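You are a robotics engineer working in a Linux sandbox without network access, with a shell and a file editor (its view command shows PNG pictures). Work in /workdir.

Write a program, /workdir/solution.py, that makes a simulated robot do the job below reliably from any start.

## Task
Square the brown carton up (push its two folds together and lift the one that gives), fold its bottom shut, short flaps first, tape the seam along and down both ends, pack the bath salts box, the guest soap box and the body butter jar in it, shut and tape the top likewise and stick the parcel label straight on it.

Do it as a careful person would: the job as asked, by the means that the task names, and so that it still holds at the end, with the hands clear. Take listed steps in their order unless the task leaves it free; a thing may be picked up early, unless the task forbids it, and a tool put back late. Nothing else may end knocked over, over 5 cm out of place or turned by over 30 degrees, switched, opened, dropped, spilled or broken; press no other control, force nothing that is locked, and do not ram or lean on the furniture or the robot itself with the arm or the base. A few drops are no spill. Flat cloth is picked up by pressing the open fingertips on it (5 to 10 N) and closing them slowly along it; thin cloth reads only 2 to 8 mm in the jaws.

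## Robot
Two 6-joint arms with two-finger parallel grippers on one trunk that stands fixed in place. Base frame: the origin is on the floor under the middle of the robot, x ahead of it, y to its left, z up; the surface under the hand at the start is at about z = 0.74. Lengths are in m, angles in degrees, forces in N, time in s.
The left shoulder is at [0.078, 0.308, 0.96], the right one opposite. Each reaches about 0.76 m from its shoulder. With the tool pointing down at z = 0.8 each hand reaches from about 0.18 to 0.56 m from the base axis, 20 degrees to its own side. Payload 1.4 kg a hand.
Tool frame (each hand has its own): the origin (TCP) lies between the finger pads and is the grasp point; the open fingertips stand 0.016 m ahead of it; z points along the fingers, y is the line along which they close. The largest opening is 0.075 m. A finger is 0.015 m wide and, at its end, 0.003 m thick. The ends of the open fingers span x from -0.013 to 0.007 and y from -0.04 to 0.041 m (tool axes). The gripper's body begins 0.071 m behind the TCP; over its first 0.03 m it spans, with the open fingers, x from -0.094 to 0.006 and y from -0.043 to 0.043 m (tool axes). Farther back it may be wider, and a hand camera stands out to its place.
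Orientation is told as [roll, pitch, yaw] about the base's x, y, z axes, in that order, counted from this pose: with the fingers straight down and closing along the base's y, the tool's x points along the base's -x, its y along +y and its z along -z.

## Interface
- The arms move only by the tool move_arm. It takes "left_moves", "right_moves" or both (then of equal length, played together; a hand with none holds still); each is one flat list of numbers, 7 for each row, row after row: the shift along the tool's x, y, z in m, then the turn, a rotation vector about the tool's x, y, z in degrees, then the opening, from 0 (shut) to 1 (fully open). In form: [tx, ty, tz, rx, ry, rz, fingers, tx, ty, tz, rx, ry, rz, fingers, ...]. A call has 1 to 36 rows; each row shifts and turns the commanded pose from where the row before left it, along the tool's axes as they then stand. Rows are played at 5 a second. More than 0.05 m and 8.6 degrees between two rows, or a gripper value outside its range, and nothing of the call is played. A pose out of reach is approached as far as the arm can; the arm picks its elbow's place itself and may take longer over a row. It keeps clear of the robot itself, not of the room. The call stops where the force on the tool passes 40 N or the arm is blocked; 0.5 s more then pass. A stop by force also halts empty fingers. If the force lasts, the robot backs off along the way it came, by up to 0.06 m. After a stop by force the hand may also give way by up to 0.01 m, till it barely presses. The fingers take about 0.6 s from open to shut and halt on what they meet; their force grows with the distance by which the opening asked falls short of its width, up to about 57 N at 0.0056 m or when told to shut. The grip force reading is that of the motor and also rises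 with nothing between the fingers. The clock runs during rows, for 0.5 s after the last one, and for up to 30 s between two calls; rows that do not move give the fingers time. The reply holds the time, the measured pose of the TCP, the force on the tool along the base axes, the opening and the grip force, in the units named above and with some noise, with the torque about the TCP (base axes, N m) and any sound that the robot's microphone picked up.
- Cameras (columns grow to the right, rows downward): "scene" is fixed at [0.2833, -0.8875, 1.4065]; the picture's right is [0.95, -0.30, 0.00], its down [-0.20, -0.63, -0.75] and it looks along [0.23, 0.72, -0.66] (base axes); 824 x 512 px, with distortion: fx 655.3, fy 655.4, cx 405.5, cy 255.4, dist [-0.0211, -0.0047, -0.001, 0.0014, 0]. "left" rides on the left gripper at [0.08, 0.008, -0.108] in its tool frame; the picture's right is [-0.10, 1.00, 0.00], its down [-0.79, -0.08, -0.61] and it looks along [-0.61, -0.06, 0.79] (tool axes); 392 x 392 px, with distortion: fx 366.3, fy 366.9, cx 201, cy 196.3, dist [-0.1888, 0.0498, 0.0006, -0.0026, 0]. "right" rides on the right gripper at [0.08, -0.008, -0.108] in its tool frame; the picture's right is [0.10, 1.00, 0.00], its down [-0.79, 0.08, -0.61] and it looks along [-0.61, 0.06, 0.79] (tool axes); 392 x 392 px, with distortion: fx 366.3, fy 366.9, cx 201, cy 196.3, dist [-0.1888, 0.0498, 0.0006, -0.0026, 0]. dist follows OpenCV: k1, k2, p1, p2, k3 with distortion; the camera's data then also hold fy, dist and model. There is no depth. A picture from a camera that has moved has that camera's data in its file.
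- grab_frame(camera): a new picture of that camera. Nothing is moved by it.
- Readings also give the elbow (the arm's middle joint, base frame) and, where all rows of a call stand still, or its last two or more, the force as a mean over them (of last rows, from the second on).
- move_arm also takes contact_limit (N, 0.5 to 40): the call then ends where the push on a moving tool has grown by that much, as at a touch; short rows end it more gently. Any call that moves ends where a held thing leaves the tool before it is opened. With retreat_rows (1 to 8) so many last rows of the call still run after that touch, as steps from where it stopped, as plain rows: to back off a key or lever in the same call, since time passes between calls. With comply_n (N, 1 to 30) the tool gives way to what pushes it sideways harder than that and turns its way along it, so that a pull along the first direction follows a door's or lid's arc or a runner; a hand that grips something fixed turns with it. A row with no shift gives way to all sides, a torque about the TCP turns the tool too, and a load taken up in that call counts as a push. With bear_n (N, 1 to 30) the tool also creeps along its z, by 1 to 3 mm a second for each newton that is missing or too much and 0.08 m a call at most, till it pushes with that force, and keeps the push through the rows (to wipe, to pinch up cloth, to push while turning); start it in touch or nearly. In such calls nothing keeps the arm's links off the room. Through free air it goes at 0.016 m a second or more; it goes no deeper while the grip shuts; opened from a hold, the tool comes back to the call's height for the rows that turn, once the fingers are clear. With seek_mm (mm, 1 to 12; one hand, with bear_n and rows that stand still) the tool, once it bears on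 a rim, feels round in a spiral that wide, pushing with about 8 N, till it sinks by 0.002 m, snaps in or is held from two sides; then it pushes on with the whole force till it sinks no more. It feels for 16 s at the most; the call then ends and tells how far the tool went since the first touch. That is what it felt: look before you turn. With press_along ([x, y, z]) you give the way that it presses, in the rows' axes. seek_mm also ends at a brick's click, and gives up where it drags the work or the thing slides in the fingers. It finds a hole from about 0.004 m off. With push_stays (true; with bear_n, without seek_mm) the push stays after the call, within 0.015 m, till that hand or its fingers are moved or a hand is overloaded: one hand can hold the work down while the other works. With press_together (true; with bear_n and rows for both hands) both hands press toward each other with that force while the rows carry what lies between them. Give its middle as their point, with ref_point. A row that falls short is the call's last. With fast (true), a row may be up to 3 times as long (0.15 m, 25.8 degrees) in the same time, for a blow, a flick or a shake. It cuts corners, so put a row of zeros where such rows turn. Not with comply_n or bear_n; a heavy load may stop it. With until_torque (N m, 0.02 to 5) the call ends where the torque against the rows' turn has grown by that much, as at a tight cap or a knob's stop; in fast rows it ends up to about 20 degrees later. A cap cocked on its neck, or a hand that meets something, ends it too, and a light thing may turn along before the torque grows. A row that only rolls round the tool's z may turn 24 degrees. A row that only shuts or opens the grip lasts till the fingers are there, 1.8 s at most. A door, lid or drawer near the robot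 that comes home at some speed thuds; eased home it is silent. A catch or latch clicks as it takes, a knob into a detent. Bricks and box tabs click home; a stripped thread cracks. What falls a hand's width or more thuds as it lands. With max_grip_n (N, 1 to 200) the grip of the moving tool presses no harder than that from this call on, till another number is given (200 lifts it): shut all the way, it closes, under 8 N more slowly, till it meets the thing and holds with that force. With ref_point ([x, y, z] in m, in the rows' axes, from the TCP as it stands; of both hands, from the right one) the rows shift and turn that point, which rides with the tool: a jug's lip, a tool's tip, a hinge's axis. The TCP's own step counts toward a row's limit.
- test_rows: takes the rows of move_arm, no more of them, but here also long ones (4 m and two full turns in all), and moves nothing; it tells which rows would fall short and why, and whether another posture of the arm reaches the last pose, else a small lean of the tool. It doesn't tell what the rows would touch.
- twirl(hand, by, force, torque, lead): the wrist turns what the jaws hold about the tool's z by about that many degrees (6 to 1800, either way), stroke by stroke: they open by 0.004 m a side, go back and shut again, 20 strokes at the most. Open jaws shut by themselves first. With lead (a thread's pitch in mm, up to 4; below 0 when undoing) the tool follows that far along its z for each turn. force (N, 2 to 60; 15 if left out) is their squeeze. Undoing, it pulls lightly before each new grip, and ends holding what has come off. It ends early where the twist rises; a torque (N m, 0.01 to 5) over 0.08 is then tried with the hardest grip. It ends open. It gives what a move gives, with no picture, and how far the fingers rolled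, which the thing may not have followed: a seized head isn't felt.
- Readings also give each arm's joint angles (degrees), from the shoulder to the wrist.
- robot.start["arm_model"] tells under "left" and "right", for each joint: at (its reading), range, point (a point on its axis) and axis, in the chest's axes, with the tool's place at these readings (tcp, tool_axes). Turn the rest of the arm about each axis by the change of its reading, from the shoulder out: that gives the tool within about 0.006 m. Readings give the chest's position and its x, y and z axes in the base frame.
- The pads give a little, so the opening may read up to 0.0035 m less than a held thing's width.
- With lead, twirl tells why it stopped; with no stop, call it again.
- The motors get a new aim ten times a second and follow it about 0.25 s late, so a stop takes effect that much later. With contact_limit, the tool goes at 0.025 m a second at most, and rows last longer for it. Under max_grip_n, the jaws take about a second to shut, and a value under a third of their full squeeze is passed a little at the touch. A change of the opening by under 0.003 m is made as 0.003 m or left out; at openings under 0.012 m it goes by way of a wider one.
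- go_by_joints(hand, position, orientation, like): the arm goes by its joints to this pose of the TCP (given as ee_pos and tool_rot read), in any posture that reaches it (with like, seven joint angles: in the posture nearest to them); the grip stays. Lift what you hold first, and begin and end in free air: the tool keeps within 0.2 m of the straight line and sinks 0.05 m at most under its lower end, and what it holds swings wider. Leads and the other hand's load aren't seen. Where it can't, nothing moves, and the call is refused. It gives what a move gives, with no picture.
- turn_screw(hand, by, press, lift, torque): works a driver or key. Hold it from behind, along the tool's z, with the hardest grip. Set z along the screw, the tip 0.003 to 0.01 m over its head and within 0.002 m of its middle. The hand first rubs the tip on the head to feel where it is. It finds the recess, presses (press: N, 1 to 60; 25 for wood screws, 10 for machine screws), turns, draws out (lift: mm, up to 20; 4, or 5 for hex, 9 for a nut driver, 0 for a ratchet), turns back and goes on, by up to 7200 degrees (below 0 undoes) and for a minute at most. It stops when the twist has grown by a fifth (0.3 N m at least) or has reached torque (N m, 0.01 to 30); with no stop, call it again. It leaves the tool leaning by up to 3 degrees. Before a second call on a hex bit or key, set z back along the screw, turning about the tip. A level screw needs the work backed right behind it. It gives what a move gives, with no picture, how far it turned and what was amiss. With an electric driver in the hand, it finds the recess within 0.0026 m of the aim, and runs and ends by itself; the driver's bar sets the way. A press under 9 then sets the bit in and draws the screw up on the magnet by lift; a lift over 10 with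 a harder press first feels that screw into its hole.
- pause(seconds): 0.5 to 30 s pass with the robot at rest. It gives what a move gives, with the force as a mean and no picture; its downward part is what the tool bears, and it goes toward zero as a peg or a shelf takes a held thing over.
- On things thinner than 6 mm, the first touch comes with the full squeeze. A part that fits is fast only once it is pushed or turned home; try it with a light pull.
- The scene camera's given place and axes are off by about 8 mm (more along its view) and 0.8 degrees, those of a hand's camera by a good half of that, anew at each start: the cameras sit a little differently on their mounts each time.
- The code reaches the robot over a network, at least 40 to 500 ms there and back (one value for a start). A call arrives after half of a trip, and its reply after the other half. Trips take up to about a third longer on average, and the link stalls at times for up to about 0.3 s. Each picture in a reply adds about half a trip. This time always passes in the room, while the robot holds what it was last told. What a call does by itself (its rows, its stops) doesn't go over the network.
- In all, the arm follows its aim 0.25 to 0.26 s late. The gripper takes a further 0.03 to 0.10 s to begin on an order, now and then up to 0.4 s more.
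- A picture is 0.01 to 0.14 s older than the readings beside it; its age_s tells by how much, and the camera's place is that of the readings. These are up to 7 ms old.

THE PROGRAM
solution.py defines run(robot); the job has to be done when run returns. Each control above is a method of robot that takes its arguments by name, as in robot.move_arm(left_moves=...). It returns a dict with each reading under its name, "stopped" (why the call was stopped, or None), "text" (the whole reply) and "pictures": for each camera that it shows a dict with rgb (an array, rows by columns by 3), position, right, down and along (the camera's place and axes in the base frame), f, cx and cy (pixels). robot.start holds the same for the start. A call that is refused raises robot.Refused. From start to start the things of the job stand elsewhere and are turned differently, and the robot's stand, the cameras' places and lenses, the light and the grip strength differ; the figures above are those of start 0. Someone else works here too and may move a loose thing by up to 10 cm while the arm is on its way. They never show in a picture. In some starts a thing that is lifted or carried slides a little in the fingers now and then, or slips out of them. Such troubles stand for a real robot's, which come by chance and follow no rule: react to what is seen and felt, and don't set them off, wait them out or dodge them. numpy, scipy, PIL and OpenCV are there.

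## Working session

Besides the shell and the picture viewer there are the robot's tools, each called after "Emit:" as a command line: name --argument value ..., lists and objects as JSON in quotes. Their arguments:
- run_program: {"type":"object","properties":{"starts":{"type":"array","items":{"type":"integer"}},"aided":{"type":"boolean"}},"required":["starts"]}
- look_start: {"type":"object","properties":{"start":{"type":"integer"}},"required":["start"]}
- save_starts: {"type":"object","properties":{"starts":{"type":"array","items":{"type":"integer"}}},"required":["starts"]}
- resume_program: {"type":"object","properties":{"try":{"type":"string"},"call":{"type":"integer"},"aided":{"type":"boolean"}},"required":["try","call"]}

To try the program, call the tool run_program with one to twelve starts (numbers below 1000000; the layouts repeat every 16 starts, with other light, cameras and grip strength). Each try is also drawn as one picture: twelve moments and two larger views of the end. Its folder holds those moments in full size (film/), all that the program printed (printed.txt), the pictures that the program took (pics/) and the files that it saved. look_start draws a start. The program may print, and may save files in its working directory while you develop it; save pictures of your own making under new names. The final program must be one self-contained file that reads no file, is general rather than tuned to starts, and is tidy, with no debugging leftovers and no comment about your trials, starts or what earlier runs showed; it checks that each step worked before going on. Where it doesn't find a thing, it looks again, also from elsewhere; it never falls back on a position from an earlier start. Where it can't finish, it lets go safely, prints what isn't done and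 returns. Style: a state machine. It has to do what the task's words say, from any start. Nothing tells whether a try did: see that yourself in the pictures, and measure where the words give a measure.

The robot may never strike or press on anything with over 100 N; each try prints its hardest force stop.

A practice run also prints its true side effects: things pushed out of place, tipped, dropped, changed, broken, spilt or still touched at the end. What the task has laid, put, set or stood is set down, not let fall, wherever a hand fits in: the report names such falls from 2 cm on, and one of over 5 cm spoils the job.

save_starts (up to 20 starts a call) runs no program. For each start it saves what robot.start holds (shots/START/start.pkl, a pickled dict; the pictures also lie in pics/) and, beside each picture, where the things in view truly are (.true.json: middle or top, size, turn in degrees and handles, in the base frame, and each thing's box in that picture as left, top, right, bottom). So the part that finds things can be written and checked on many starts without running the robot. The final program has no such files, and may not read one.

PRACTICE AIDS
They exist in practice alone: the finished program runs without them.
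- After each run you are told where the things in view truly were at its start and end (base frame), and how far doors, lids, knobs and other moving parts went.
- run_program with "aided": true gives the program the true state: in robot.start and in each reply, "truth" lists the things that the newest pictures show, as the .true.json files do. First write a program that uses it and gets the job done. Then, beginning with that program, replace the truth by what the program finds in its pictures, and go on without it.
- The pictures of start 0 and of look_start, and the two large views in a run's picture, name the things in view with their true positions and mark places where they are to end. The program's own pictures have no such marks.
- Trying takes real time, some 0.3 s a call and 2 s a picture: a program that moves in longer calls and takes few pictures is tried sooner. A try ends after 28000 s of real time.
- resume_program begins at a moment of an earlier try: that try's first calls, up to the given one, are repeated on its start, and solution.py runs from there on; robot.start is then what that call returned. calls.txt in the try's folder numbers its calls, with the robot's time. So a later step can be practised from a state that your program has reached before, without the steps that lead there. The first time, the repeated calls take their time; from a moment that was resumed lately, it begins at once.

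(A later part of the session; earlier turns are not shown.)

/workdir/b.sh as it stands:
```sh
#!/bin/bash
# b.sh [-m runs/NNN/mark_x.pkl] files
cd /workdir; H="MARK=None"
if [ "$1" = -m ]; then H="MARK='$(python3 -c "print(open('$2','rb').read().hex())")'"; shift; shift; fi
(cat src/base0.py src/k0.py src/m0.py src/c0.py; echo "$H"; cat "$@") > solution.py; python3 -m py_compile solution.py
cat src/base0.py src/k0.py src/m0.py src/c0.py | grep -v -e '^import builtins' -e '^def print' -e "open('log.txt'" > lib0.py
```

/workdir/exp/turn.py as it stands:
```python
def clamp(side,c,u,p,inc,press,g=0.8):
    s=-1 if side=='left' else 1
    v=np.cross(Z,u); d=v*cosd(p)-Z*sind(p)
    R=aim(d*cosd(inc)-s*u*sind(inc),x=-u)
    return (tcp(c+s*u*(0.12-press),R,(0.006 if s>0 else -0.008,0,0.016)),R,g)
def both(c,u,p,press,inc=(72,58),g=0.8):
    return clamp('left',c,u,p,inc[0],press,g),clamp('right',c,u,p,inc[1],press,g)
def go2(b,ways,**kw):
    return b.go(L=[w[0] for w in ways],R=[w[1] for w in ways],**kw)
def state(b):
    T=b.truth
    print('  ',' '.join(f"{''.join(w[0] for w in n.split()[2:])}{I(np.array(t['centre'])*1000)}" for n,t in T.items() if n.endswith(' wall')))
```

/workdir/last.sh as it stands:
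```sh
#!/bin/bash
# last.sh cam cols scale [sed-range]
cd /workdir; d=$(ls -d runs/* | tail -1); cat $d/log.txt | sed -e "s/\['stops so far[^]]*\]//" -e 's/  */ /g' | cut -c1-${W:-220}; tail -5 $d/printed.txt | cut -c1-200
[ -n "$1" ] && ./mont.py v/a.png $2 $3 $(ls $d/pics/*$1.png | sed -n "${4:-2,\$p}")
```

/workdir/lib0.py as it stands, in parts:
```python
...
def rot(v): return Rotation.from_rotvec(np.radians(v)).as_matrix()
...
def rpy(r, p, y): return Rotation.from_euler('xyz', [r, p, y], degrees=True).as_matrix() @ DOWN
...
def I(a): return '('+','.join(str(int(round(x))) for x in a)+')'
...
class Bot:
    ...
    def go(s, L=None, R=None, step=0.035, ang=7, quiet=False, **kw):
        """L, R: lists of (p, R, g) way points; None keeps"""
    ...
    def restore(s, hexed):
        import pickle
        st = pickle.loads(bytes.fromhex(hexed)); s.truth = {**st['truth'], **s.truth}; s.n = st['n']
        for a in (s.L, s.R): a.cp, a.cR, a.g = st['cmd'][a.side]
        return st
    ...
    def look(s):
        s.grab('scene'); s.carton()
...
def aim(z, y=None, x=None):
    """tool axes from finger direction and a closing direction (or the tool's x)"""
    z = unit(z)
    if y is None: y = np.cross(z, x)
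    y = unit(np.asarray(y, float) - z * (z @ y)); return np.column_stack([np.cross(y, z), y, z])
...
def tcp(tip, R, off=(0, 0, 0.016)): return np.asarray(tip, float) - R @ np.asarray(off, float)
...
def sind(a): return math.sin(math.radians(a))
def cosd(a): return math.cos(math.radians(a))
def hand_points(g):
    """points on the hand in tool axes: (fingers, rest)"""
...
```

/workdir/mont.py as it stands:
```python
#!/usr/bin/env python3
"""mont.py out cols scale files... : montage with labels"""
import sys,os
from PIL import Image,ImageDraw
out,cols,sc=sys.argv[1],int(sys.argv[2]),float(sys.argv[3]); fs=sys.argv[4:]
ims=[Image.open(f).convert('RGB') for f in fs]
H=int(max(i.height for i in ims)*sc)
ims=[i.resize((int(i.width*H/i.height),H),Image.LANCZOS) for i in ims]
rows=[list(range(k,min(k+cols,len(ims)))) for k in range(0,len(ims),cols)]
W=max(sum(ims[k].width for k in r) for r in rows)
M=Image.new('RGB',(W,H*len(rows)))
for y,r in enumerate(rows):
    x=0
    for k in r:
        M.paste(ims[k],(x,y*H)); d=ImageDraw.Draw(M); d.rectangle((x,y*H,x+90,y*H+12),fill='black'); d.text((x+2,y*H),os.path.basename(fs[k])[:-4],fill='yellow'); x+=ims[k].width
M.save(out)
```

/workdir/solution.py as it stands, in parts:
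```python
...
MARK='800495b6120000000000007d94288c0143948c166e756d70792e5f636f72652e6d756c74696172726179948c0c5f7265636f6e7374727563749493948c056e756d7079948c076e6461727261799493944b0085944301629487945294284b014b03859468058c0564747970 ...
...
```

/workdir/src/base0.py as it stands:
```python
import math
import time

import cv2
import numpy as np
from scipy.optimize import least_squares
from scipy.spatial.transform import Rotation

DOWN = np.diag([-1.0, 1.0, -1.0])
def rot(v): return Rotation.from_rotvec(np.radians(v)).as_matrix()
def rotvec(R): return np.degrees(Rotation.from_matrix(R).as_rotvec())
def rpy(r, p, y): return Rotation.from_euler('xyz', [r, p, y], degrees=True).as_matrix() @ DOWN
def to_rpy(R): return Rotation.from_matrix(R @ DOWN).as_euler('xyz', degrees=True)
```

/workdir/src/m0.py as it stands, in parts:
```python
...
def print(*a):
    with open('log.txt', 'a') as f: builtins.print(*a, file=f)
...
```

View /workdir/v/a.png

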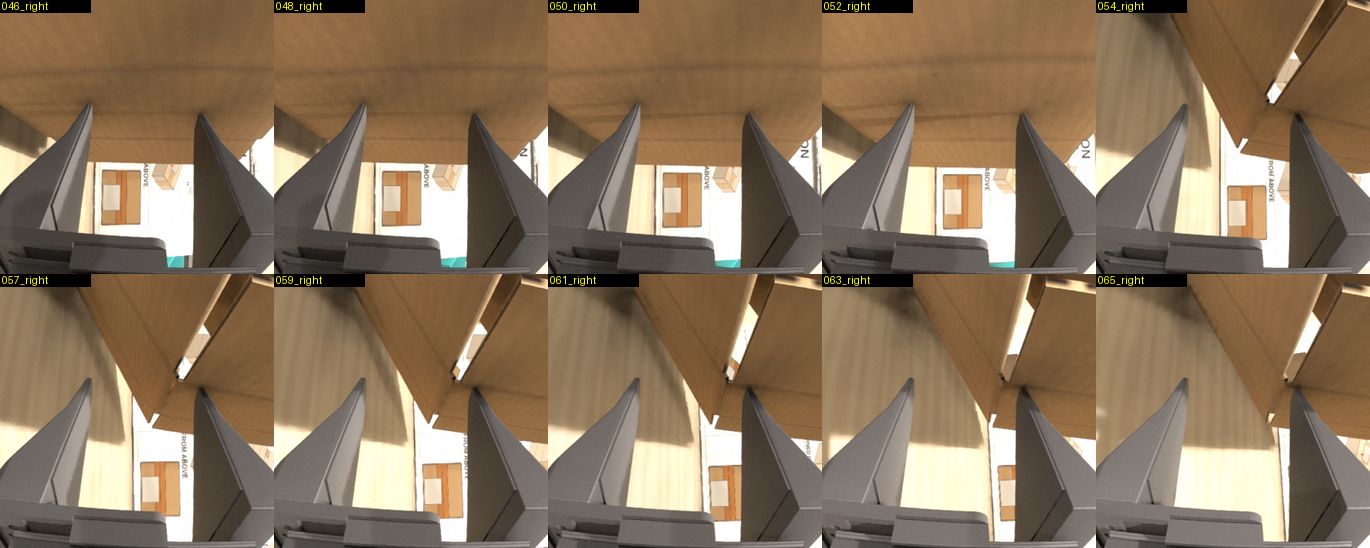

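```bash
cd /workdir && cat > exp/t4.py <<'E'
def run(robot):
    b=Bot(robot); st=b.restore(MARK); u=st['u']; C=st['C']; v=np.cross(Z,u)
    P=0.018
    for h in (0.05,0.10,0.15,0.2,0.1,0.0):
        go2(b,[both(C+h*Z,u,15,P)],step=0.012); b.look(); state(b)
    go2(b,[both(C,u,15,-0.03)],step=0.012)
    go2(b,[both(C,u,50,-0.03)]); b.look()
    go2(b,[both(C,u,50,P)],step=0.005); b.look(); state(b)
    go2(b,[both(C+0.07*Z,u,50,P)],step=0.012); b.look(); state(b)
    for f in (15,25,35,45):
        go2(b,[both(C+0.07*Z,u,50+f,P)],step=0.015,ang=3.5); b.look(); state(b)
E
./b.sh -m runs/021_start5/mark_held.pkl exp/turn.py exp/t4.py
```

```text
(no output)
```

Emit:
resume_program --try "runs/021_start5" --call 24 --aided true

```text
start 5: the program ran to its end; ended at 66 s after 27 calls; force stops 0; side effects: pc carton left is still touched; pc carton right bottom is still touched; picture: runs/024_start5/film.png
truly, at the start (base frame, m): brown carton middle [0.511, -0.173, 0.742], turned -94.0 degrees; bath salts box middle [0.54, 0.1, 0.763], turned -90.0 degrees; brown carton inside top [0.466, -0.17, 0.828], turned -94.0 degrees; guest soap box middle [0.445, 0.142, 0.759], turned -90.0 degrees; body butter jar middle [0.445, 0.045, 0.764], turned -90.0 degrees; parcel label middle [0.684, 0.07, 0.815], turned -90.0 degrees; brown carton left bottom flap middle [0.424, -0.132, 0.749], turned to 0.0 degrees (shut 90.0, open 0.0); brown carton front bottom flap middle [0.417, -0.166, 0.742], turned to 0.0 degrees (shut 90.0, open 0.0); brown carton back bottom flap middle [0.406, -0.336, 0.752], turned to 0.0 degrees (shut 90.0, open 0.0); brown carton left wall middle [0.513, -0.138, 0.749], turned to 2.0 degrees (shut 90.0, open 0.0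); brown carton right bottom flap middle [0.408, -0.371, 0.745], turned to -0.0 degrees (shut 90.0, open 0.0); brown carton back wall middle [0.5, -0.342, 0.752], turned to 178.0 degrees (shut 90.0, open 0.0); brown carton right wall middle [0.497, -0.377, 0.745], turned to 2.0 degrees (shut 90.0, open 0.0); brown carton left top flap middle [0.603, -0.144, 0.749], turned to 0.0 degrees (shut 90.0, open 0.0); brown carton front top flap middle [0.605, -0.179, 0.742], turned to 0.0 degrees (shut 90.0, open 0.0); toiletries tray middle [0.49, 0.1, 0.745], turned -90.0 degrees
truly, at the end (base frame, m): brown carton middle [0.554, -0.115, 0.789], turned -92.0 degrees; bath salts box middle [0.548, 0.082, 0.763], turned -94.0 degrees; guest soap box middle [0.446, 0.144, 0.759], turned -90.0 degrees; body butter jar middle [0.446, 0.053, 0.764], turned -90.0 degrees; parcel label middle [0.684, 0.07, 0.815], turned -90.0 degrees; brown carton right bottom flap middle [0.458, -0.247, 0.918], turned to 2.5 degrees (shut 90.0, open 0.0); brown carton right wall middle [0.548, -0.253, 0.918], turned to 48.4 degrees (shut 90.0, open 0.0); brown carton left wall middle [0.557, -0.029, 0.825], turned to 48.4 degrees (shut 90.0, open 0.0); brown carton left bottom flap middle [0.467, -0.026, 0.824], turned to 1.9 degrees (shut 90.0, open 0.0); brown carton back bottom flap middle [0.458, -0.163, 0.953], turned to 0.2 degrees (shut 90.0, open 0.0); brown carton back wall middle [0.551, -0.167, 0.953], turned to 131.6 degrees (shut 90.0, open 0.0); brown carton left top flap middle [0.647, -0.034, 0.824], turned to 0.9 degrees (shut 90.0, open 0.0); brown carton right top flap middle [0.637, -0.257, 0.917], turned to -0.0 degrees (shut 90.0, open 0.0); brown carton front top flap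 middle [0.647, -0.119, 0.789], turned to 1.2 degrees (shut 90.0, open 0.0); brown carton back top flap middle [0.645, -0.171, 0.954], turned to -1.1 degrees (shut 90.0, open 0.0); toiletries tray middle [0.491, 0.101, 0.745], turned -90.0 degrees
truly, parts that move: brown carton left bottom flap turns from 90 (shut) to 0 (open) degrees: 0 at the start, 0 to 4 on the way, 1.9 at the end; brown carton front bottom flap turns from 90 (shut) to 0 (open) degrees: 0 at the start, 0 to 4.5 on the way, 0.6 at the end; brown carton back bottom flap turns from 90 (shut) to 0 (open) degrees: 0 at the start, 0 to 0.2 on the way, 0.2 at the end; brown carton left wall turns from 90 (shut) to 0 (open) degrees: 2 at the start, 2 to 91 on the way, 48.4 at the end; brown carton right bottom flap turns from 90 (shut) to 0 (open) degrees: -0 at the start, -0 to 2.5 on the way, 2.5 at the end; brown carton back wall turns from 90 (shut) to 0 (open) degrees: 178 at the start, 89 to 178 on the way, 131.6 at the end; brown carton right wall turns from 90 (shut) to 0 (open) degrees: 2 at the start, 2 to 91 on the way, 48.4 at the end; brown carton left top flap turns from 90 (shut) to 0 (open) degrees: 0 at the start, 0 to 1.3 on the way, 0.9 at the end
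```

```bash
cd /workdir && ./last.sh | cut -c1-130
```

```text
#25 t42.6 L p(552,-9,870) e(22,20,-12) eR(1,2,8) f(8,10,-7) w60 R p(494,-273,881) e(11,-10,-2) eR(-1,0,-4) f(-1,-10,-4) w60 
 carton (532,-140,777) -101.0 7 btf=-1 bw=96 fbf=1 lbf=1 ltf=1 lw=84 rw=84
 lw(555,-21,850) bw(530,-138,951) rw(507,-258,878)
#27 t44.3 L p(552,-9,920) e(23,21,-11) eR(1,2,8) f(8,10,-7) w60 R p(492,-272,932) e(10,-9,0) eR(0,0,-3) f(1,-10,-3) w60 
 carton (532,-140,828) -102.0 7 btf=-1 bw=97 fbf=1 lbf=1 ltf=1 lw=83 rw=83
 lw(556,-21,900) bw(530,-138,1002) rw(505,-257,930)
#29 t45.9 L p(552,-8,968) e(22,21,-13) eR(1,2,8) f(5,11,-7) w60 R p(493,-272,981) e(10,-9,-2) eR(0,0,-3) f(-3,-9,-3) w60 
 carton (531,-140,877) -102.0 7 btf=-1 bw=97 fbf=1 lbf=1 ltf=1 lw=83 rw=83
 lw(555,-21,948) bw(529,-138,1050) rw(505,-257,979)
#31 t47.6 L p(552,-8,1019) e(23,21,-12) eR(1,2,8) f(4,13,-6) w60 R p(493,-272,1030) e(10,-9,-3) eR(0,0,-4) f(-2,-10,-3) w60 
 carton (531,-141,926) -102.0 7 btf=-1 bw=97 fbf=1 lbf=1 ltf=1 lw=83 rw=83
 lw(555,-21,998) bw(530,-139,1100) rw(505,-258,1028)
#33 t50.1 L p(550,-9,918) e(20,21,-14) eR(2,4,8) f(4,13,2) w60 R p(491,-272,932) e(8,-9,-1) eR(0,2,-4) f(-3,-11,4) w60 
 carton (528,-139,828) -102.0 7 btf=-1 bw=97 fbf=1 lbf=1 ltf=1 lw=83 rw=83
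 lw(553,-21,901) bw(530,-139,1002) rw(505,-258,930)
#35 t52.5 L p(557,-11,843) e(27,19,11) eR(0,-2,8) f(-1,13,7) w60 R p(490,-272,832) e(8,-9,0) eR(0,1,-3) f(-8,-13,8) w60 
 carton (528,-141,743) -103.0 2 btf=-1 bw=89 fbf=4 lbf=1 ltf=1 lw=91 rw=91
 lw(559,-21,830) bw(534,-139,917) rw(503,-258,830)
 !! near left {'fin-boxb': 1}
#37 t54.0 L p(539,15,842) e(1,-3,10) eR(-1,-3,0) f(4,-2,-3) w60 R p(476,-310,833) e(2,1,0) eR(0,0,-1) f(0,1,-5) w60 
 !! near left {'fin-boxb': 1, 'cam-boxb': 1}
#38 t55.9 L p(539,18,831) e(2,0,1) eR(0,-2,0) f(-1,0,-4) w60 R p(478,-310,838) e(2,1,4) eR(0,-1,0) f(-3,3,1) w60 
 carton (519,-142,743) -101.0 1 btf=-1 bw=103 fbf=4 lbf=1 ltf=1 lw=77 rw=77
 !! near left {'cam-boxb': -2}
#40 t58.5 L p(526,-28,831) e(-3,2,1) eR(0,1,0) f(-2,3,3) w60 R p(483,-263,833) e(0,0,-2) eR(0,1,0) f(4,-4,-4) w60 
 carton (542,-137,793) -90.0 25 btf=-1 bw=129 fbf=1 ftf=1 lbf=1 ltf=1 lw=51 rw=51
 lw(542,-46,826) bw(542,-176,961) rw(541,-266,928)
 !! near left {'cam-boxb': 1}
#42 t60.5 L p(528,-27,897) e(-1,2,-3) eR(0,0,0) f(1,1,-5) w60 R p(486,-263,902) e(2,0,-2) eR(0,-1,0) f(0,-2,-4) w60 
 carton (545,-133,835) -77.0 32 btf=-1 bw=129 fbf=1 ftf=1 lbf=1 ltf=1 lw=51 rw=51
 lw(551,-41,866) bw(607,-167,993) rw(601,-258,963)
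#44 t62.1 L p(531,-28,904) e(3,1,4) eR(0,-2,1) f(-8,3,2) w60 R p(488,-263,907) e(4,0,2) eR(0,-1,0) f(-6,2,2) w60 
 carton (555,-114,789) -92.0 24 btf=-1 bw=130 fbf=1 ftf=1 lbf=1 ltf=1 lw=50 rw=50
 lw(558,-26,825) bw(553,-162,956) rw(550,-250,920)
#46 t63.5 L p(531,-29,903) e(3,0,4) eR(0,-2,1) f(-9,3,0) w60 R p(488,-264,907) e(3,0,2) eR(0,-1,0) f(-5,2,1) w60 
 carton (554,-115,788) -92.0 23 btf=-1 bw=130 fbf=1 ftf=1 lbf=1 ltf=1 lw=50 rbf=1 rw=50
 lw(558,-27,825) bw(553,-164,954) rw(550,-252,917)
#48 t64.9 L p(530,-29,903) e(3,0,3) eR(0,-2,0) f(-10,2,0) w60 R p(488,-264,907) e(2,0,1) eR(0,-1,0) f(-6,2,0) w60 
 carton (554,-115,788) -92.0 23 btf=-1 bw=130 fbf=1 ftf=1 lbf=2 ltf=1 lw=50 rbf=2 rw=50
 lw(557,-28,825) bw(552,-166,953) rw(548,-253,916)
#50 t66.1 L p(531,-29,902) e(4,0,3) eR(0,-2,0) f(-11,2,0) w60 R p(489,-264,905) e(3,-1,0) eR(-1,-2,0) f(-6,2,0) w60 
 carton (554,-115,789) -92.0 23 btf=-1 bw=132 fbf=1 ftf=1 lbf=2 ltf=1 lw=48 rbf=2 rw=48
 lw(557,-29,825) bw(551,-167,953) rw(548,-253,917)
```

```bash
cd /workdir && cat > exp/f1.py <<'E'
def run(robot):
    b=Bot(robot)
    RL=aim([0.3,-0.5,-1],x=[-1,0,0]); pl=np.array([0.47,-0.09,0.75])
    P=np.array([0.51,-0.36,0.753])
    b.go(L=[(tcp(pl+0.05*Z,RL),RL,0),(tcp(pl-0.025*Z,RL),)],step=0.02)
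    for g in (0,0.8):
      for lean,roll in ((10,0),(22,0),(32,0),(42,0),(32,20),(32,45),(15,90),(30,90),(45,90),(60,90),(30,115)):
        R=rpy(0,-lean,0)@rot([0,0,roll])
        F=hand_points(g)[0]; F=F[F[:,2]>0.01]; tip=F[np.argmin((F@R.T)[:,2])]
        b.go(R=[(tcp(P+0.03*Z,R,tip),R,g),(tcp(P+0.008*Z,R,tip),)],quiet=True)
        b.go(R=[(tcp(P-0.009*Z,R,tip),)],step=0.005,quiet=True)
        o=[]
        for d in (0.035,-0.035):
            b.go(R=(tcp(P-0.009*Z+[0,d,0],R,tip),),step=0.01,quiet=True)
            o.append(I((b.R.p+b.R.R@tip-P)*1000)+I(b.R.f))
        print(g,lean,roll,*o)
        b.go(R=(tcp(P+0.03*Z,R,tip),),quiet=True)
    b.look()
E
./b.sh exp/f1.py
```

```text
(no output)
```

Emit:
run_program --starts '[15]' --aided true

```text
start 15: the program ran to its end; ended at 205 s after 112 calls; force stops 0; side effects: none; picture: runs/025_start15/film.png
truly, at the start (base frame, m): brown carton middle [0.51, -0.205, 0.742], turned -90.0 degrees; bath salts box middle [0.54, 0.05, 0.763], turned -90.0 degrees; brown carton inside top [0.465, -0.205, 0.828], turned -90.0 degrees; guest soap box middle [0.445, 0.092, 0.759], turned -90.0 degrees; body butter jar middle [0.445, -0.005, 0.764], turned -90.0 degrees; parcel label middle [0.684, 0.02, 0.815], turned -90.0 degrees; brown carton left bottom flap middle [0.42, -0.17, 0.749], turned to 0.0 degrees (shut 90.0, open 0.0); brown carton front bottom flap middle [0.416, -0.205, 0.742], turned to 0.0 degrees (shut 90.0, open 0.0); brown carton left wall middle [0.51, -0.17, 0.749], turned to 2.0 degrees (shut 90.0, open 0.0); brown carton back bottom flap middle [0.416, -0.375, 0.752], turned to 0.0 degrees (shut 90.0, open 0.0); brown carton right bottom flap middle [0.42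, -0.41, 0.745], turned to -0.0 degrees (shut 90.0, open 0.0); toiletries tray middle [0.49, 0.05, 0.745], turned -90.0 degrees; brown carton back wall middle [0.51, -0.375, 0.752], turned to 178.0 degrees (shut 90.0, open 0.0); brown carton left top flap middle [0.6, -0.17, 0.749], turned to 0.0 degrees (shut 90.0, open 0.0); brown carton front top flap middle [0.604, -0.205, 0.742], turned to 0.0 degrees (shut 90.0, open 0.0); brown carton right wall middle [0.51, -0.41, 0.745], turned to 2.0 degrees (shut 90.0, open 0.0)
truly, at the end (base frame, m): brown carton middle [0.619, -0.501, 0.742], turned -80.0 degrees; bath salts box middle [0.54, 0.05, 0.763], turned -90.0 degrees; brown carton inside top [0.575, -0.508, 0.828], turned -80.0 degrees; guest soap box middle [0.445, 0.092, 0.759], turned -90.0 degrees; body butter jar middle [0.445, -0.005, 0.764], turned -90.0 degrees; parcel label middle [0.684, 0.02, 0.815], turned -90.0 degrees; brown carton left bottom flap middle [0.525, -0.481, 0.748], turned to 0.3 degrees (shut 90.0, open 0.0); brown carton left wall middle [0.613, -0.466, 0.749], turned to 2.0 degrees (shut 90.0, open 0.0); toiletries tray middle [0.49, 0.05, 0.745], turned -90.0 degrees; brown carton front bottom flap middle [0.527, -0.517, 0.742], turned to -0.0 degrees (shut 90.0, open 0.0); brown carton left top flap middle [0.702, -0.451, 0.749], turned to 0.0 degrees (shut 90.0, open 0.0); brown carton front top flap middle [0.712, -0.485, 0.742], turned to 0.1 degrees (shut 90.0, open 0.0); label feeder middle [0.71, 0.02, 0.777], turned -90.0 degrees; carton leaflet middle [0.844, -0.287, 0.873], turned -88.0 degrees; brown carton back bottom flap middle [0.556, -0.684, 0.752], turned to 0.0 degrees (shut 90.0, open 0.0); brown carton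 back wall middle [0.648, -0.668, 0.752], turned to 178.0 degrees (shut 90.0, open 0.0)
truly, parts that move: brown carton left bottom flap turns from 90 (shut) to 0 (open) degrees: 0 at the start, 0 to 0.4 on the way, 0.3 at the end; brown carton front bottom flap turns from 90 (shut) to 0 (open) degrees: 0 at the start, 0 to 0.2 on the way, -0 at the end; brown carton left wall turns from 90 (shut) to 0 (open) degrees: 2 at the start, 2 to 2 on the way, 2 at the end; brown carton back bottom flap turns from 90 (shut) to 0 (open) degrees: 0 at the start, 0 to 0 on the way, 0 at the end; brown carton right bottom flap turns from 90 (shut) to 0 (open) degrees: -0 at the start, -0 to 0.1 on the way, 0.1 at the end; brown carton back wall turns from 90 (shut) to 0 (open) degrees: 178 at the start, 178 to 178 on the way, 178 at the end; brown carton left top flap turns from 90 (shut) to 0 (open) degrees: 0 at the start, 0 to 0 on the way, 0 at the end; brown carton front top flap turns from 90 (shut) to 0 (open) degrees: 0 at the start, 0 to 0.2 on the way, 0.1 at the end
```

```bash
cd /workdir && ./last.sh | cut -c1-130
```

```text
 !! near left {'body-jarb': -12, 'fin-jarb': 1, 'fin-trayt': 1}
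#1 t7.3 L p(467,-92,759) e(1,-9,20) eR(-4,0,-1) f(-2,5,18) w0 
0 10 0 (-2,7,-1)(4,-8,10) (-1,-10,-2)(-8,8,12)
0 22 0 (0,8,-1)(-2,-8,12) (4,-15,-2)(-6,8,14)
0 32 0 (8,20,-1)(0,-5,9) (13,-30,0)(-4,4,8)
0 42 0 (12,29,0)(2,-1,5) (11,-29,0)(-4,5,7)
0 32 20 (11,27,-1)(-1,-2,9) (11,-24,-1)(-4,4,6)
0 32 45 (14,27,-1)(2,-4,6) (10,-27,-1)(-5,4,6)
0 15 90 (10,28,-2)(0,-3,7) (10,-25,-1)(-5,5,6)
0 30 90 (11,31,-3)(3,-4,2) (7,-30,-1)(-5,5,6)
0 45 90 (7,34,-4)(2,-2,0) (7,-34,-1)(-3,3,5)
 !! near right {'body-table': 1}
 !! near right {'body-table': 1}
 !! near right {'body-table': 1}
0 60 90 (2,33,-4)(1,-1,2) (5,-36,-2)(-1,2,4)
0 30 115 (8,31,-3)(3,-3,2) (7,-31,-3)(-4,4,5)
0.8 10 0 (1,29,-5)(2,-2,6) (3,-27,-5)(-7,5,8)
0.8 22 0 (3,28,-5)(1,-2,4) (6,-28,-5)(-7,4,7)
0.8 32 0 (1,28,-6)(-2,-2,5) (6,-33,-5)(-5,2,4)
0.8 42 0 (2,31,-6)(-1,-1,5) (7,-31,-5)(-5,3,4)
0.8 32 20 (-2,34,-12)(4,-1,-2) (5,-30,-6)(-6,3,4)
0.8 32 45 (-3,32,-12)(4,-2,0) (3,-28,-8)(-5,4,3)
0.8 15 90 (-3,34,-12)(5,-3,0) (0,-31,-8)(-7,3,2)
0.8 30 90 (-2,30,-12)(3,-4,1) (2,-31,-8)(-6,4,2)
0.8 45 90 (-1,31,-13)(3,-2,-2) (2,-31,-8)(-4,4,3)
0.8 60 90 (-1,34,-13)(1,0,-1) (3,-37,-5)(-4,2,4)
0.8 30 115 (-2,26,-13)(0,-8,7) (3,-37,-7)(-5,2,2)
 carton (619,-501,742) -80.0 0 btf=-1 bw=178 lw=2 rw=2
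```

```bash
cd /workdir && cat > exp/f1.py <<'E'
def run(robot):
    b=Bot(robot); b.restore(MARK)
    P=np.array([0.52,-0.39,0.74])
    for g in (0,0.8):
      for lean,roll in ((10,0),(24,0),(34,0),(44,0),(34,-15),(34,-45),(20,-90),(45,-90),(30,-115)):
        R=rpy(0,-lean,0)@rot([0,0,roll])
        F=hand_points(g)[0]; F=F[F[:,2]>0.01]; tip=F[np.argmin((F@R.T)[:,2])]
        b.go(R=[(tcp(P+0.04*Z,R,tip),R,g),(tcp(P+0.008*Z,R,tip),)],quiet=True)
        b.go(R=[(tcp(P-0.016*Z,R,tip),)],step=0.005,quiet=True)
        o=[]
        for d in (0.025,-0.025):
            b.go(R=(tcp(P-0.016*Z+[0,d,0],R,tip),),step=0.01,quiet=True)
            o.append(I((b.R.p+b.R.R@tip-P)*1000)+I(b.R.f))
        print(g,lean,roll,*o)
        b.go(R=(tcp(P+0.03*Z,R,tip),),quiet=True)
E
./b.sh -m runs/021_start5/mark_square.pkl exp/f1.py
```

```text
(no output)
```

Emit:
resume_program --try "runs/021_start5" --call 20

```text
start 5: the program ran to its end; ended at 165 s after 90 calls; force stops 12, the hardest at 51 N; side effects: pc carton right is still touched; picture: runs/026_start5/film.png
truly, at the start (base frame, m): brown carton middle [0.511, -0.173, 0.742], turned -94.0 degrees; bath salts box middle [0.54, 0.1, 0.763], turned -90.0 degrees; brown carton inside top [0.466, -0.17, 0.828], turned -94.0 degrees; guest soap box middle [0.445, 0.142, 0.759], turned -90.0 degrees; body butter jar middle [0.445, 0.045, 0.764], turned -90.0 degrees; parcel label middle [0.684, 0.07, 0.815], turned -90.0 degrees; brown carton left bottom flap middle [0.424, -0.132, 0.749], turned to 0.0 degrees (shut 90.0, open 0.0); brown carton front bottom flap middle [0.417, -0.166, 0.742], turned to 0.0 degrees (shut 90.0, open 0.0); brown carton back bottom flap middle [0.406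, -0.336, 0.752], turned to 0.0 degrees (shut 90.0, open 0.0); brown carton left wall middle [0.513, -0.138, 0.749], turned to 2.0 degrees (shut 90.0, open 0.0); brown carton right bottom flap middle [0.408, -0.371, 0.745], turned to -0.0 degrees (shut 90.0, open 0.0); brown carton back wall middle [0.5, -0.342, 0.752], turned to 178.0 degrees (shut 90.0, open 0.0); brown carton right wall middle [0.497, -0.377, 0.745], turned to 2.0 degrees (shut 90.0, open 0.0); brown carton left top flap middle [0.603, -0.144, 0.749], turned to 0.0 degrees (shut 90.0, open 0.0); brown carton front top flap middle [0.605, -0.179, 0.742], turned to 0.0 degrees (shut 90.0, open 0.0); toiletries tray middle [0.49, 0.1, 0.745], turned -90.0 degrees
truly, at the end (base frame, m): bath salts box middle [0.54, 0.1, 0.763], turned -90.0 degrees; guest soap box middle [0.445, 0.142, 0.759], turned -90.0 degrees; parcel label middle [0.684, 0.07, 0.815], turned -90.0 degrees; brown carton right wall middle [0.538, -0.264, 0.826], turned to 77.6 degrees (shut 90.0, open 0.0); brown carton right top flap middle [0.628, -0.266, 0.826], turned to -0.0 degrees (shut 90.0, open 0.0); brown carton right bottom flap middle [0.448, -0.262, 0.826], turned to 0.3 degrees (shut 90.0, open 0.0); blue tape gun middle [0.541, -0.57, 0.769], turned 0.0 degrees; toiletries tray middle [0.49, 0.1, 0.745], turned -90.0 degrees; brown carton back wall middle [0.54, -0.16, 0.912], turned to 102.4 degrees (shut 90.0, open 0.0); brown carton back top flap middle [0.633, -0.162, 0.912], turned to -1.1 degrees (shut 90.0, open 0.0); brown carton back bottom flap middle [0.446, -0.158, 0.911], turned to 0.2 degrees (shut 90.0, open 0.0); brown carton front bottom flap middle [0.447, -0.122, 0.743], turned to 1.1 degrees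 (shut 90.0, open 0.0); carton leaflet middle [0.82, -0.24, 0.873], turned -90.0 degrees; label feeder middle [0.71, 0.07, 0.777], turned -90.0 degrees
truly, parts that move: brown carton left bottom flap turns from 90 (shut) to 0 (open) degrees: 0 at the start, 0 to 3.4 on the way, 1.5 at the end; brown carton front bottom flap turns from 90 (shut) to 0 (open) degrees: 0 at the start, 0 to 1.8 on the way, 1.1 at the end; brown carton back bottom flap turns from 90 (shut) to 0 (open) degrees: 0 at the start, -0.6 to 0.2 on the way, 0.2 at the end; brown carton left wall turns from 90 (shut) to 0 (open) degrees: 2 at the start, 2 to 135 on the way, 77.6 at the end; brown carton right bottom flap turns from 90 (shut) to 0 (open) degrees: -0 at the start, -0 to 0.3 on the way, 0.3 at the end; brown carton back wall turns from 90 (shut) to 0 (open) degrees: 178 at the start, 45 to 178 on the way, 102.4 at the end; brown carton right wall turns from 90 (shut) to 0 (open) degrees: 2 at the start, 2 to 135 on the way, 77.6 at the end; brown carton left top flap turns from 90 (shut) to 0 (open) degrees: 0 at the start, 0 to 1.3 on the way, 1.3 at the end
```

```bash
cd /workdir && ./last.sh | cut -c1-130
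```

```text
0 10 0 (0,5,-4)(0,-5,18) (-1,-2,-4)(-6,8,20)
0 24 0 (-2,6,-7)(-5,-5,22) (-2,-2,-6)(-12,8,27)
0 34 0 (-1,6,-8)(-12,-3,27) (-3,-1,-9)(-19,8,32)
0 44 0 (-1,5,-8)(-8,-5,14) (-2,-3,-8)(-19,8,24)
0 34 -15 (-5,6,-9)(-8,-3,18) (-6,-2,-8)(-18,9,30)
0 34 -45 (-5,7,-9)(-3,-6,9) (-6,2,-8)(-3,1,6)
0 20 -90 (-4,2,-8)(-6,-3,16) (-7,-6,-13)(-16,15,32)
 !! near right {'body-table': 1}
 !! near right {'body-table': 1}
0 45 -90 (1,16,-10)(-4,-4,6) (2,11,-10)(-2,0,4)
 !! margin right -5
 !! margin right 1
 !! margin right -3
0 30 -115 (1,16,-10)(0,-4,4) (0,10,-11)(-20,10,22)
 !! margin right -1
0.8 10 0 (-4,-5,1)(-1,-7,28) (-4,-16,-5)(-5,10,24)
0.8 24 0 (-5,-5,-3)(-8,-6,31) (-6,-15,-10)(-12,12,31)
0.8 34 0 (-3,-9,-5)(-12,0,15) (-3,-11,-7)(-6,-1,12)
0.8 44 0 (-6,3,-4)(-6,-1,10) (-4,1,-8)(-7,1,9)
0.8 34 -15 (-2,5,-9)(-13,-5,30) (-3,-2,-6)(-16,5,26)
0.8 34 -45 (-3,4,-9)(-10,-3,20) (-5,-3,-10)(-17,9,32)
0.8 20 -90 (-3,4,-7)(-2,-5,12) (-5,-5,-10)(-11,15,30)
0.8 45 -90 (-2,6,-10)(-8,-5,9) (-2,1,-10)(-8,2,10)
 !! margin right -3
 !! margin right -2
0.8 30 -115 (-5,5,-11)(-5,-3,12) (-6,0,-9)(-3,1,9)
```

```bash
cd /workdir && cat > exp/f1.py <<'E'
def run(robot):
    b=Bot(robot)
    RL=aim([0.3,-0.45,-1],x=[-1,0,0]); pl=np.array([0.48,-0.14,0.75])
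    P=np.array([0.51,-0.37,0.753])
    b.go(L=[(tcp(pl+0.08*Z,RL),RL,0),(tcp(pl+0.01*Z,RL),),(tcp(pl-0.025*Z,RL),)],step=0.02)
    for g,tests in ((0,((15,0),(26,0),(32,0),(38,0),(30,-30),(12,-90),(24,-90),(40,-90))),(0.8,((15,0),(26,0),(32,0),(38,0),(26,-20),(12,-90),(24,-90),(40,-90),(15,180),(27,180),(36,180)))):
      for lean,roll in tests:
        R=rpy(0,-lean,0)@rot([0,0,roll]); D=np.array([0,1,0])
        if roll==180: R=aim([0,-sind(lean),-cosd(lean)],x=[0,1,0]); D=np.array([1,0,0])
        if roll==180: R=aim([0,-sind(lean),-cosd(lean)],x=[0,-1,0])
        F=hand_points(g)[0]; F=F[F[:,2]>0.01]; tip=F[np.argmin((F@R.T)[:,2])]
        b.go(R=[(tcp(P+0.03*Z,R,tip),R,g),(tcp(P+0.004*Z,R,tip),)],quiet=True)
        b.go(R=[(tcp(P-0.010*Z,R,tip),)],step=0.005,quiet=True)
        o=[]
        for d in (0.02,-0.02):
            b.go(R=(tcp(P-0.010*Z+D*d,R,tip),),step=0.01,quiet=True)
            o.append(I((b.R.p+b.R.R@tip-P)*1000)+I(b.R.f))
        print(g,lean,roll,*o)
        b.go(R=(tcp(P+0.03*Z,R,tip),),quiet=True)
      b.look()
E
./b.sh exp/f1.py
```

```text
(no output)
```

Emit:
run_program --starts '[15]' --aided true

```text
start 15: the program ran to its end; ended at 160 s after 99 calls; force stops 0; side effects: pc carton left is still touched; picture: runs/027_start15/film.png
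truly, at the start (base frame, m): brown carton middle [0.51, -0.205, 0.742], turned -90.0 degrees; bath salts box middle [0.54, 0.05, 0.763], turned -90.0 degrees; brown carton inside top [0.465, -0.205, 0.828], turned -90.0 degrees; guest soap box middle [0.445, 0.092, 0.759], turned -90.0 degrees; body butter jar middle [0.445, -0.005, 0.764], turned -90.0 degrees; parcel label middle [0.684, 0.02, 0.815], turned -90.0 degrees; brown carton left bottom flap middle [0.42, -0.17, 0.749], turned to 0.0 degrees (shut 90.0, open 0.0); brown carton front bottom flap middle [0.416, -0.205, 0.742], turned to 0.0 degrees (shut 90.0, open 0.0); brown carton left wall middle [0.51, -0.17, 0.749], turned to 2.0 degrees (shut 90.0, open 0.0); brown carton back bottom flap middle [0.416, -0.375, 0.752], turned to 0.0 degrees (shut 90.0, open 0.0); brown carton right bottom flap middle [0.42, -0.41, 0.745], turned to -0.0 degrees (shut 90.0, open 0.0); toiletries tray middle [0.49, 0.05, 0.745], turned -90.0 degrees; brown carton back wall middle [0.51, -0.375, 0.752], turned to 178.0 degrees (shut 90.0, open 0.0); brown carton left top flap middle [0.6, -0.17, 0.749], turned to 0.0 degrees (shut 90.0, open 0.0); brown carton front top flap middle [0.604, -0.205, 0.742], turned to 0.0 degrees (shut 90.0, open 0.0); brown carton right wall middle [0.51, -0.41, 0.745], turned to 2.0 degrees (shut 90.0, open 0.0)
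truly, at the end (base frame, m): bath salts box middle [0.54, 0.05, 0.763], turned -90.0 degrees; guest soap box middle [0.445, 0.092, 0.759], turned -90.0 degrees; body butter jar middle [0.445, -0.005, 0.764], turned -90.0 degrees; parcel label middle [0.684, 0.02, 0.815], turned -90.0 degrees; brown carton left wall middle [0.536, -0.2, 0.749], turned to 2.0 degrees (shut 90.0, open 0.0); brown carton left bottom flap middle [0.448, -0.215, 0.748], turned to 0.2 degrees (shut 90.0, open 0.0); brown carton back bottom flap middle [0.478, -0.418, 0.751], turned to 0.4 degrees (shut 90.0, open 0.0); brown carton front bottom flap middle [0.45, -0.251, 0.742], turned to 0.0 degrees (shut 90.0, open 0.0); brown carton right bottom flap middle [0.488, -0.452, 0.745], turned to -0.1 degrees (shut 90.0, open 0.0); brown carton back wall middle [0.571, -0.402, 0.752], turned to 178.0 degrees (shut 90.0, open 0.0); brown carton right wall middle [0.577, -0.437, 0.745], turned to 2.0 degrees (shut 90.0, open 0.0); brown carton left top flap middle [0.625, -0.185, 0.749], turned to 0.0 degrees (shut 90.0, open 0.0); brown carton front top flap middle [0.635, -0.219, 0.742], turned to 0.0 degrees (shut 90.0, open 0.0); brown carton back top flap middle [0.663, -0.387, 0.752], turned to -1.1 degrees (shut 90.0, open 0.0); brown carton right top flap middle [0.665, -0.422, 0.745], turned to -0.0 degrees (shut 90.0, open 0.0); toiletries tray middle [0.49, 0.05, 0.745], turned -90.0 degrees
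truly, parts that move: brown carton left bottom flap turns from 90 (shut) to 0 (open) degrees: 0 at the start, 0 to 0.3 on the way, 0.2 at the end; brown carton front bottom flap turns from 90 (shut) to 0 (open) degrees: 0 at the start, 0 to 0.2 on the way, 0 at the end; brown carton left wall turns from 90 (shut) to 0 (open) degrees: 2 at the start, 2 to 2 on the way, 2 at the end; brown carton back bottom flap turns from 90 (shut) to 0 (open) degrees: 0 at the start, 0 to 0.5 on the way, 0.4 at the end; brown carton right bottom flap turns from 90 (shut) to 0 (open) degrees: -0 at the start, -0.1 to 0.1 on the way, -0.1 at the end; brown carton back wall turns from 90 (shut) to 0 (open) degrees: 178 at the start, 178 to 178 on the way, 178 at the end; brown carton left top flap turns from 90 (shut) to 0 (open) degrees: 0 at the start, 0 to 0 on the way, 0 at the end; brown carton front top flap turns from 90 (shut) to 0 (open) degrees: 0 at the start, 0 to 0 on the way, 0 at the end
```

```bash
cd /workdir && ./last.sh | cut -c1-130
```

```text
#1 t7.9 L p(472,-133,767) e(-4,1,10) eR(0,1,-1) f(-3,5,13) w0 
#2 t9.0 L p(478,-146,764) e(2,-12,24) eR(-4,-1,-1) f(-3,5,21) w0 
0 15 0 (-2,3,-2)(-1,-6,14) (-3,-5,-2)(-8,6,14)
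0 26 0 (-1,4,-2)(-1,-5,17) (-2,-4,-3)(-10,6,18)
0 32 0 (-2,4,-2)(-6,-4,20) (0,-5,-3)(-12,6,21)
0 38 0 (6,4,-1)(-5,-5,14) (7,-5,-1)(-8,6,14)
0 30 -30 (-2,4,-3)(-5,-4,14) (-1,-5,-3)(-11,8,23)
0 12 -90 (-3,4,-2)(-3,-5,8) (-4,-5,-4)(-8,12,24)
0 24 -90 (0,6,-2)(-3,-4,9) (9,-8,-3)(-10,10,17)
0 40 -90 (6,14,-1)(1,-3,5) (11,-12,-1)(-3,3,8)
 carton (539,-234,742) -82.0 0 bw=178 lw=2 rw=2
0.8 15 0 (-1,5,1)(1,-7,19) (-3,-4,-3)(-7,8,16)
0.8 26 0 (-3,6,0)(-10,-8,25) (-3,-4,-3)(-10,9,24)
0.8 32 0 (-2,5,1)(-15,-8,29) (-2,-4,-4)(-14,9,29)
0.8 38 0 (6,8,1)(-9,-7,23) (8,-2,-2)(-13,8,22)
0.8 26 -20 (-1,8,-3)(-3,-5,20) (-1,0,-2)(-8,6,14)
0.8 12 -90 (-1,7,-2)(-2,-4,7) (-2,-2,-4)(-6,10,18)
0.8 24 -90 (-1,5,-2)(-2,-5,10) (-2,-4,-4)(-9,11,27)
0.8 40 -90 (7,9,0)(-1,-3,8) (12,-10,0)(-5,5,8)
0.8 15 180 (-1,0,-5)(-11,4,15) (-4,1,-1)(5,5,10)
0.8 27 180 (12,-3,-5)(-9,0,7) (-7,-2,-2)(8,3,5)
0.8 36 180 (16,-1,-5)(-8,-2,6) (-10,-1,-2)(6,1,4)
 carton (542,-235,742) -80.0 0 btf=-1 bw=178 lw=2 rw=2
```

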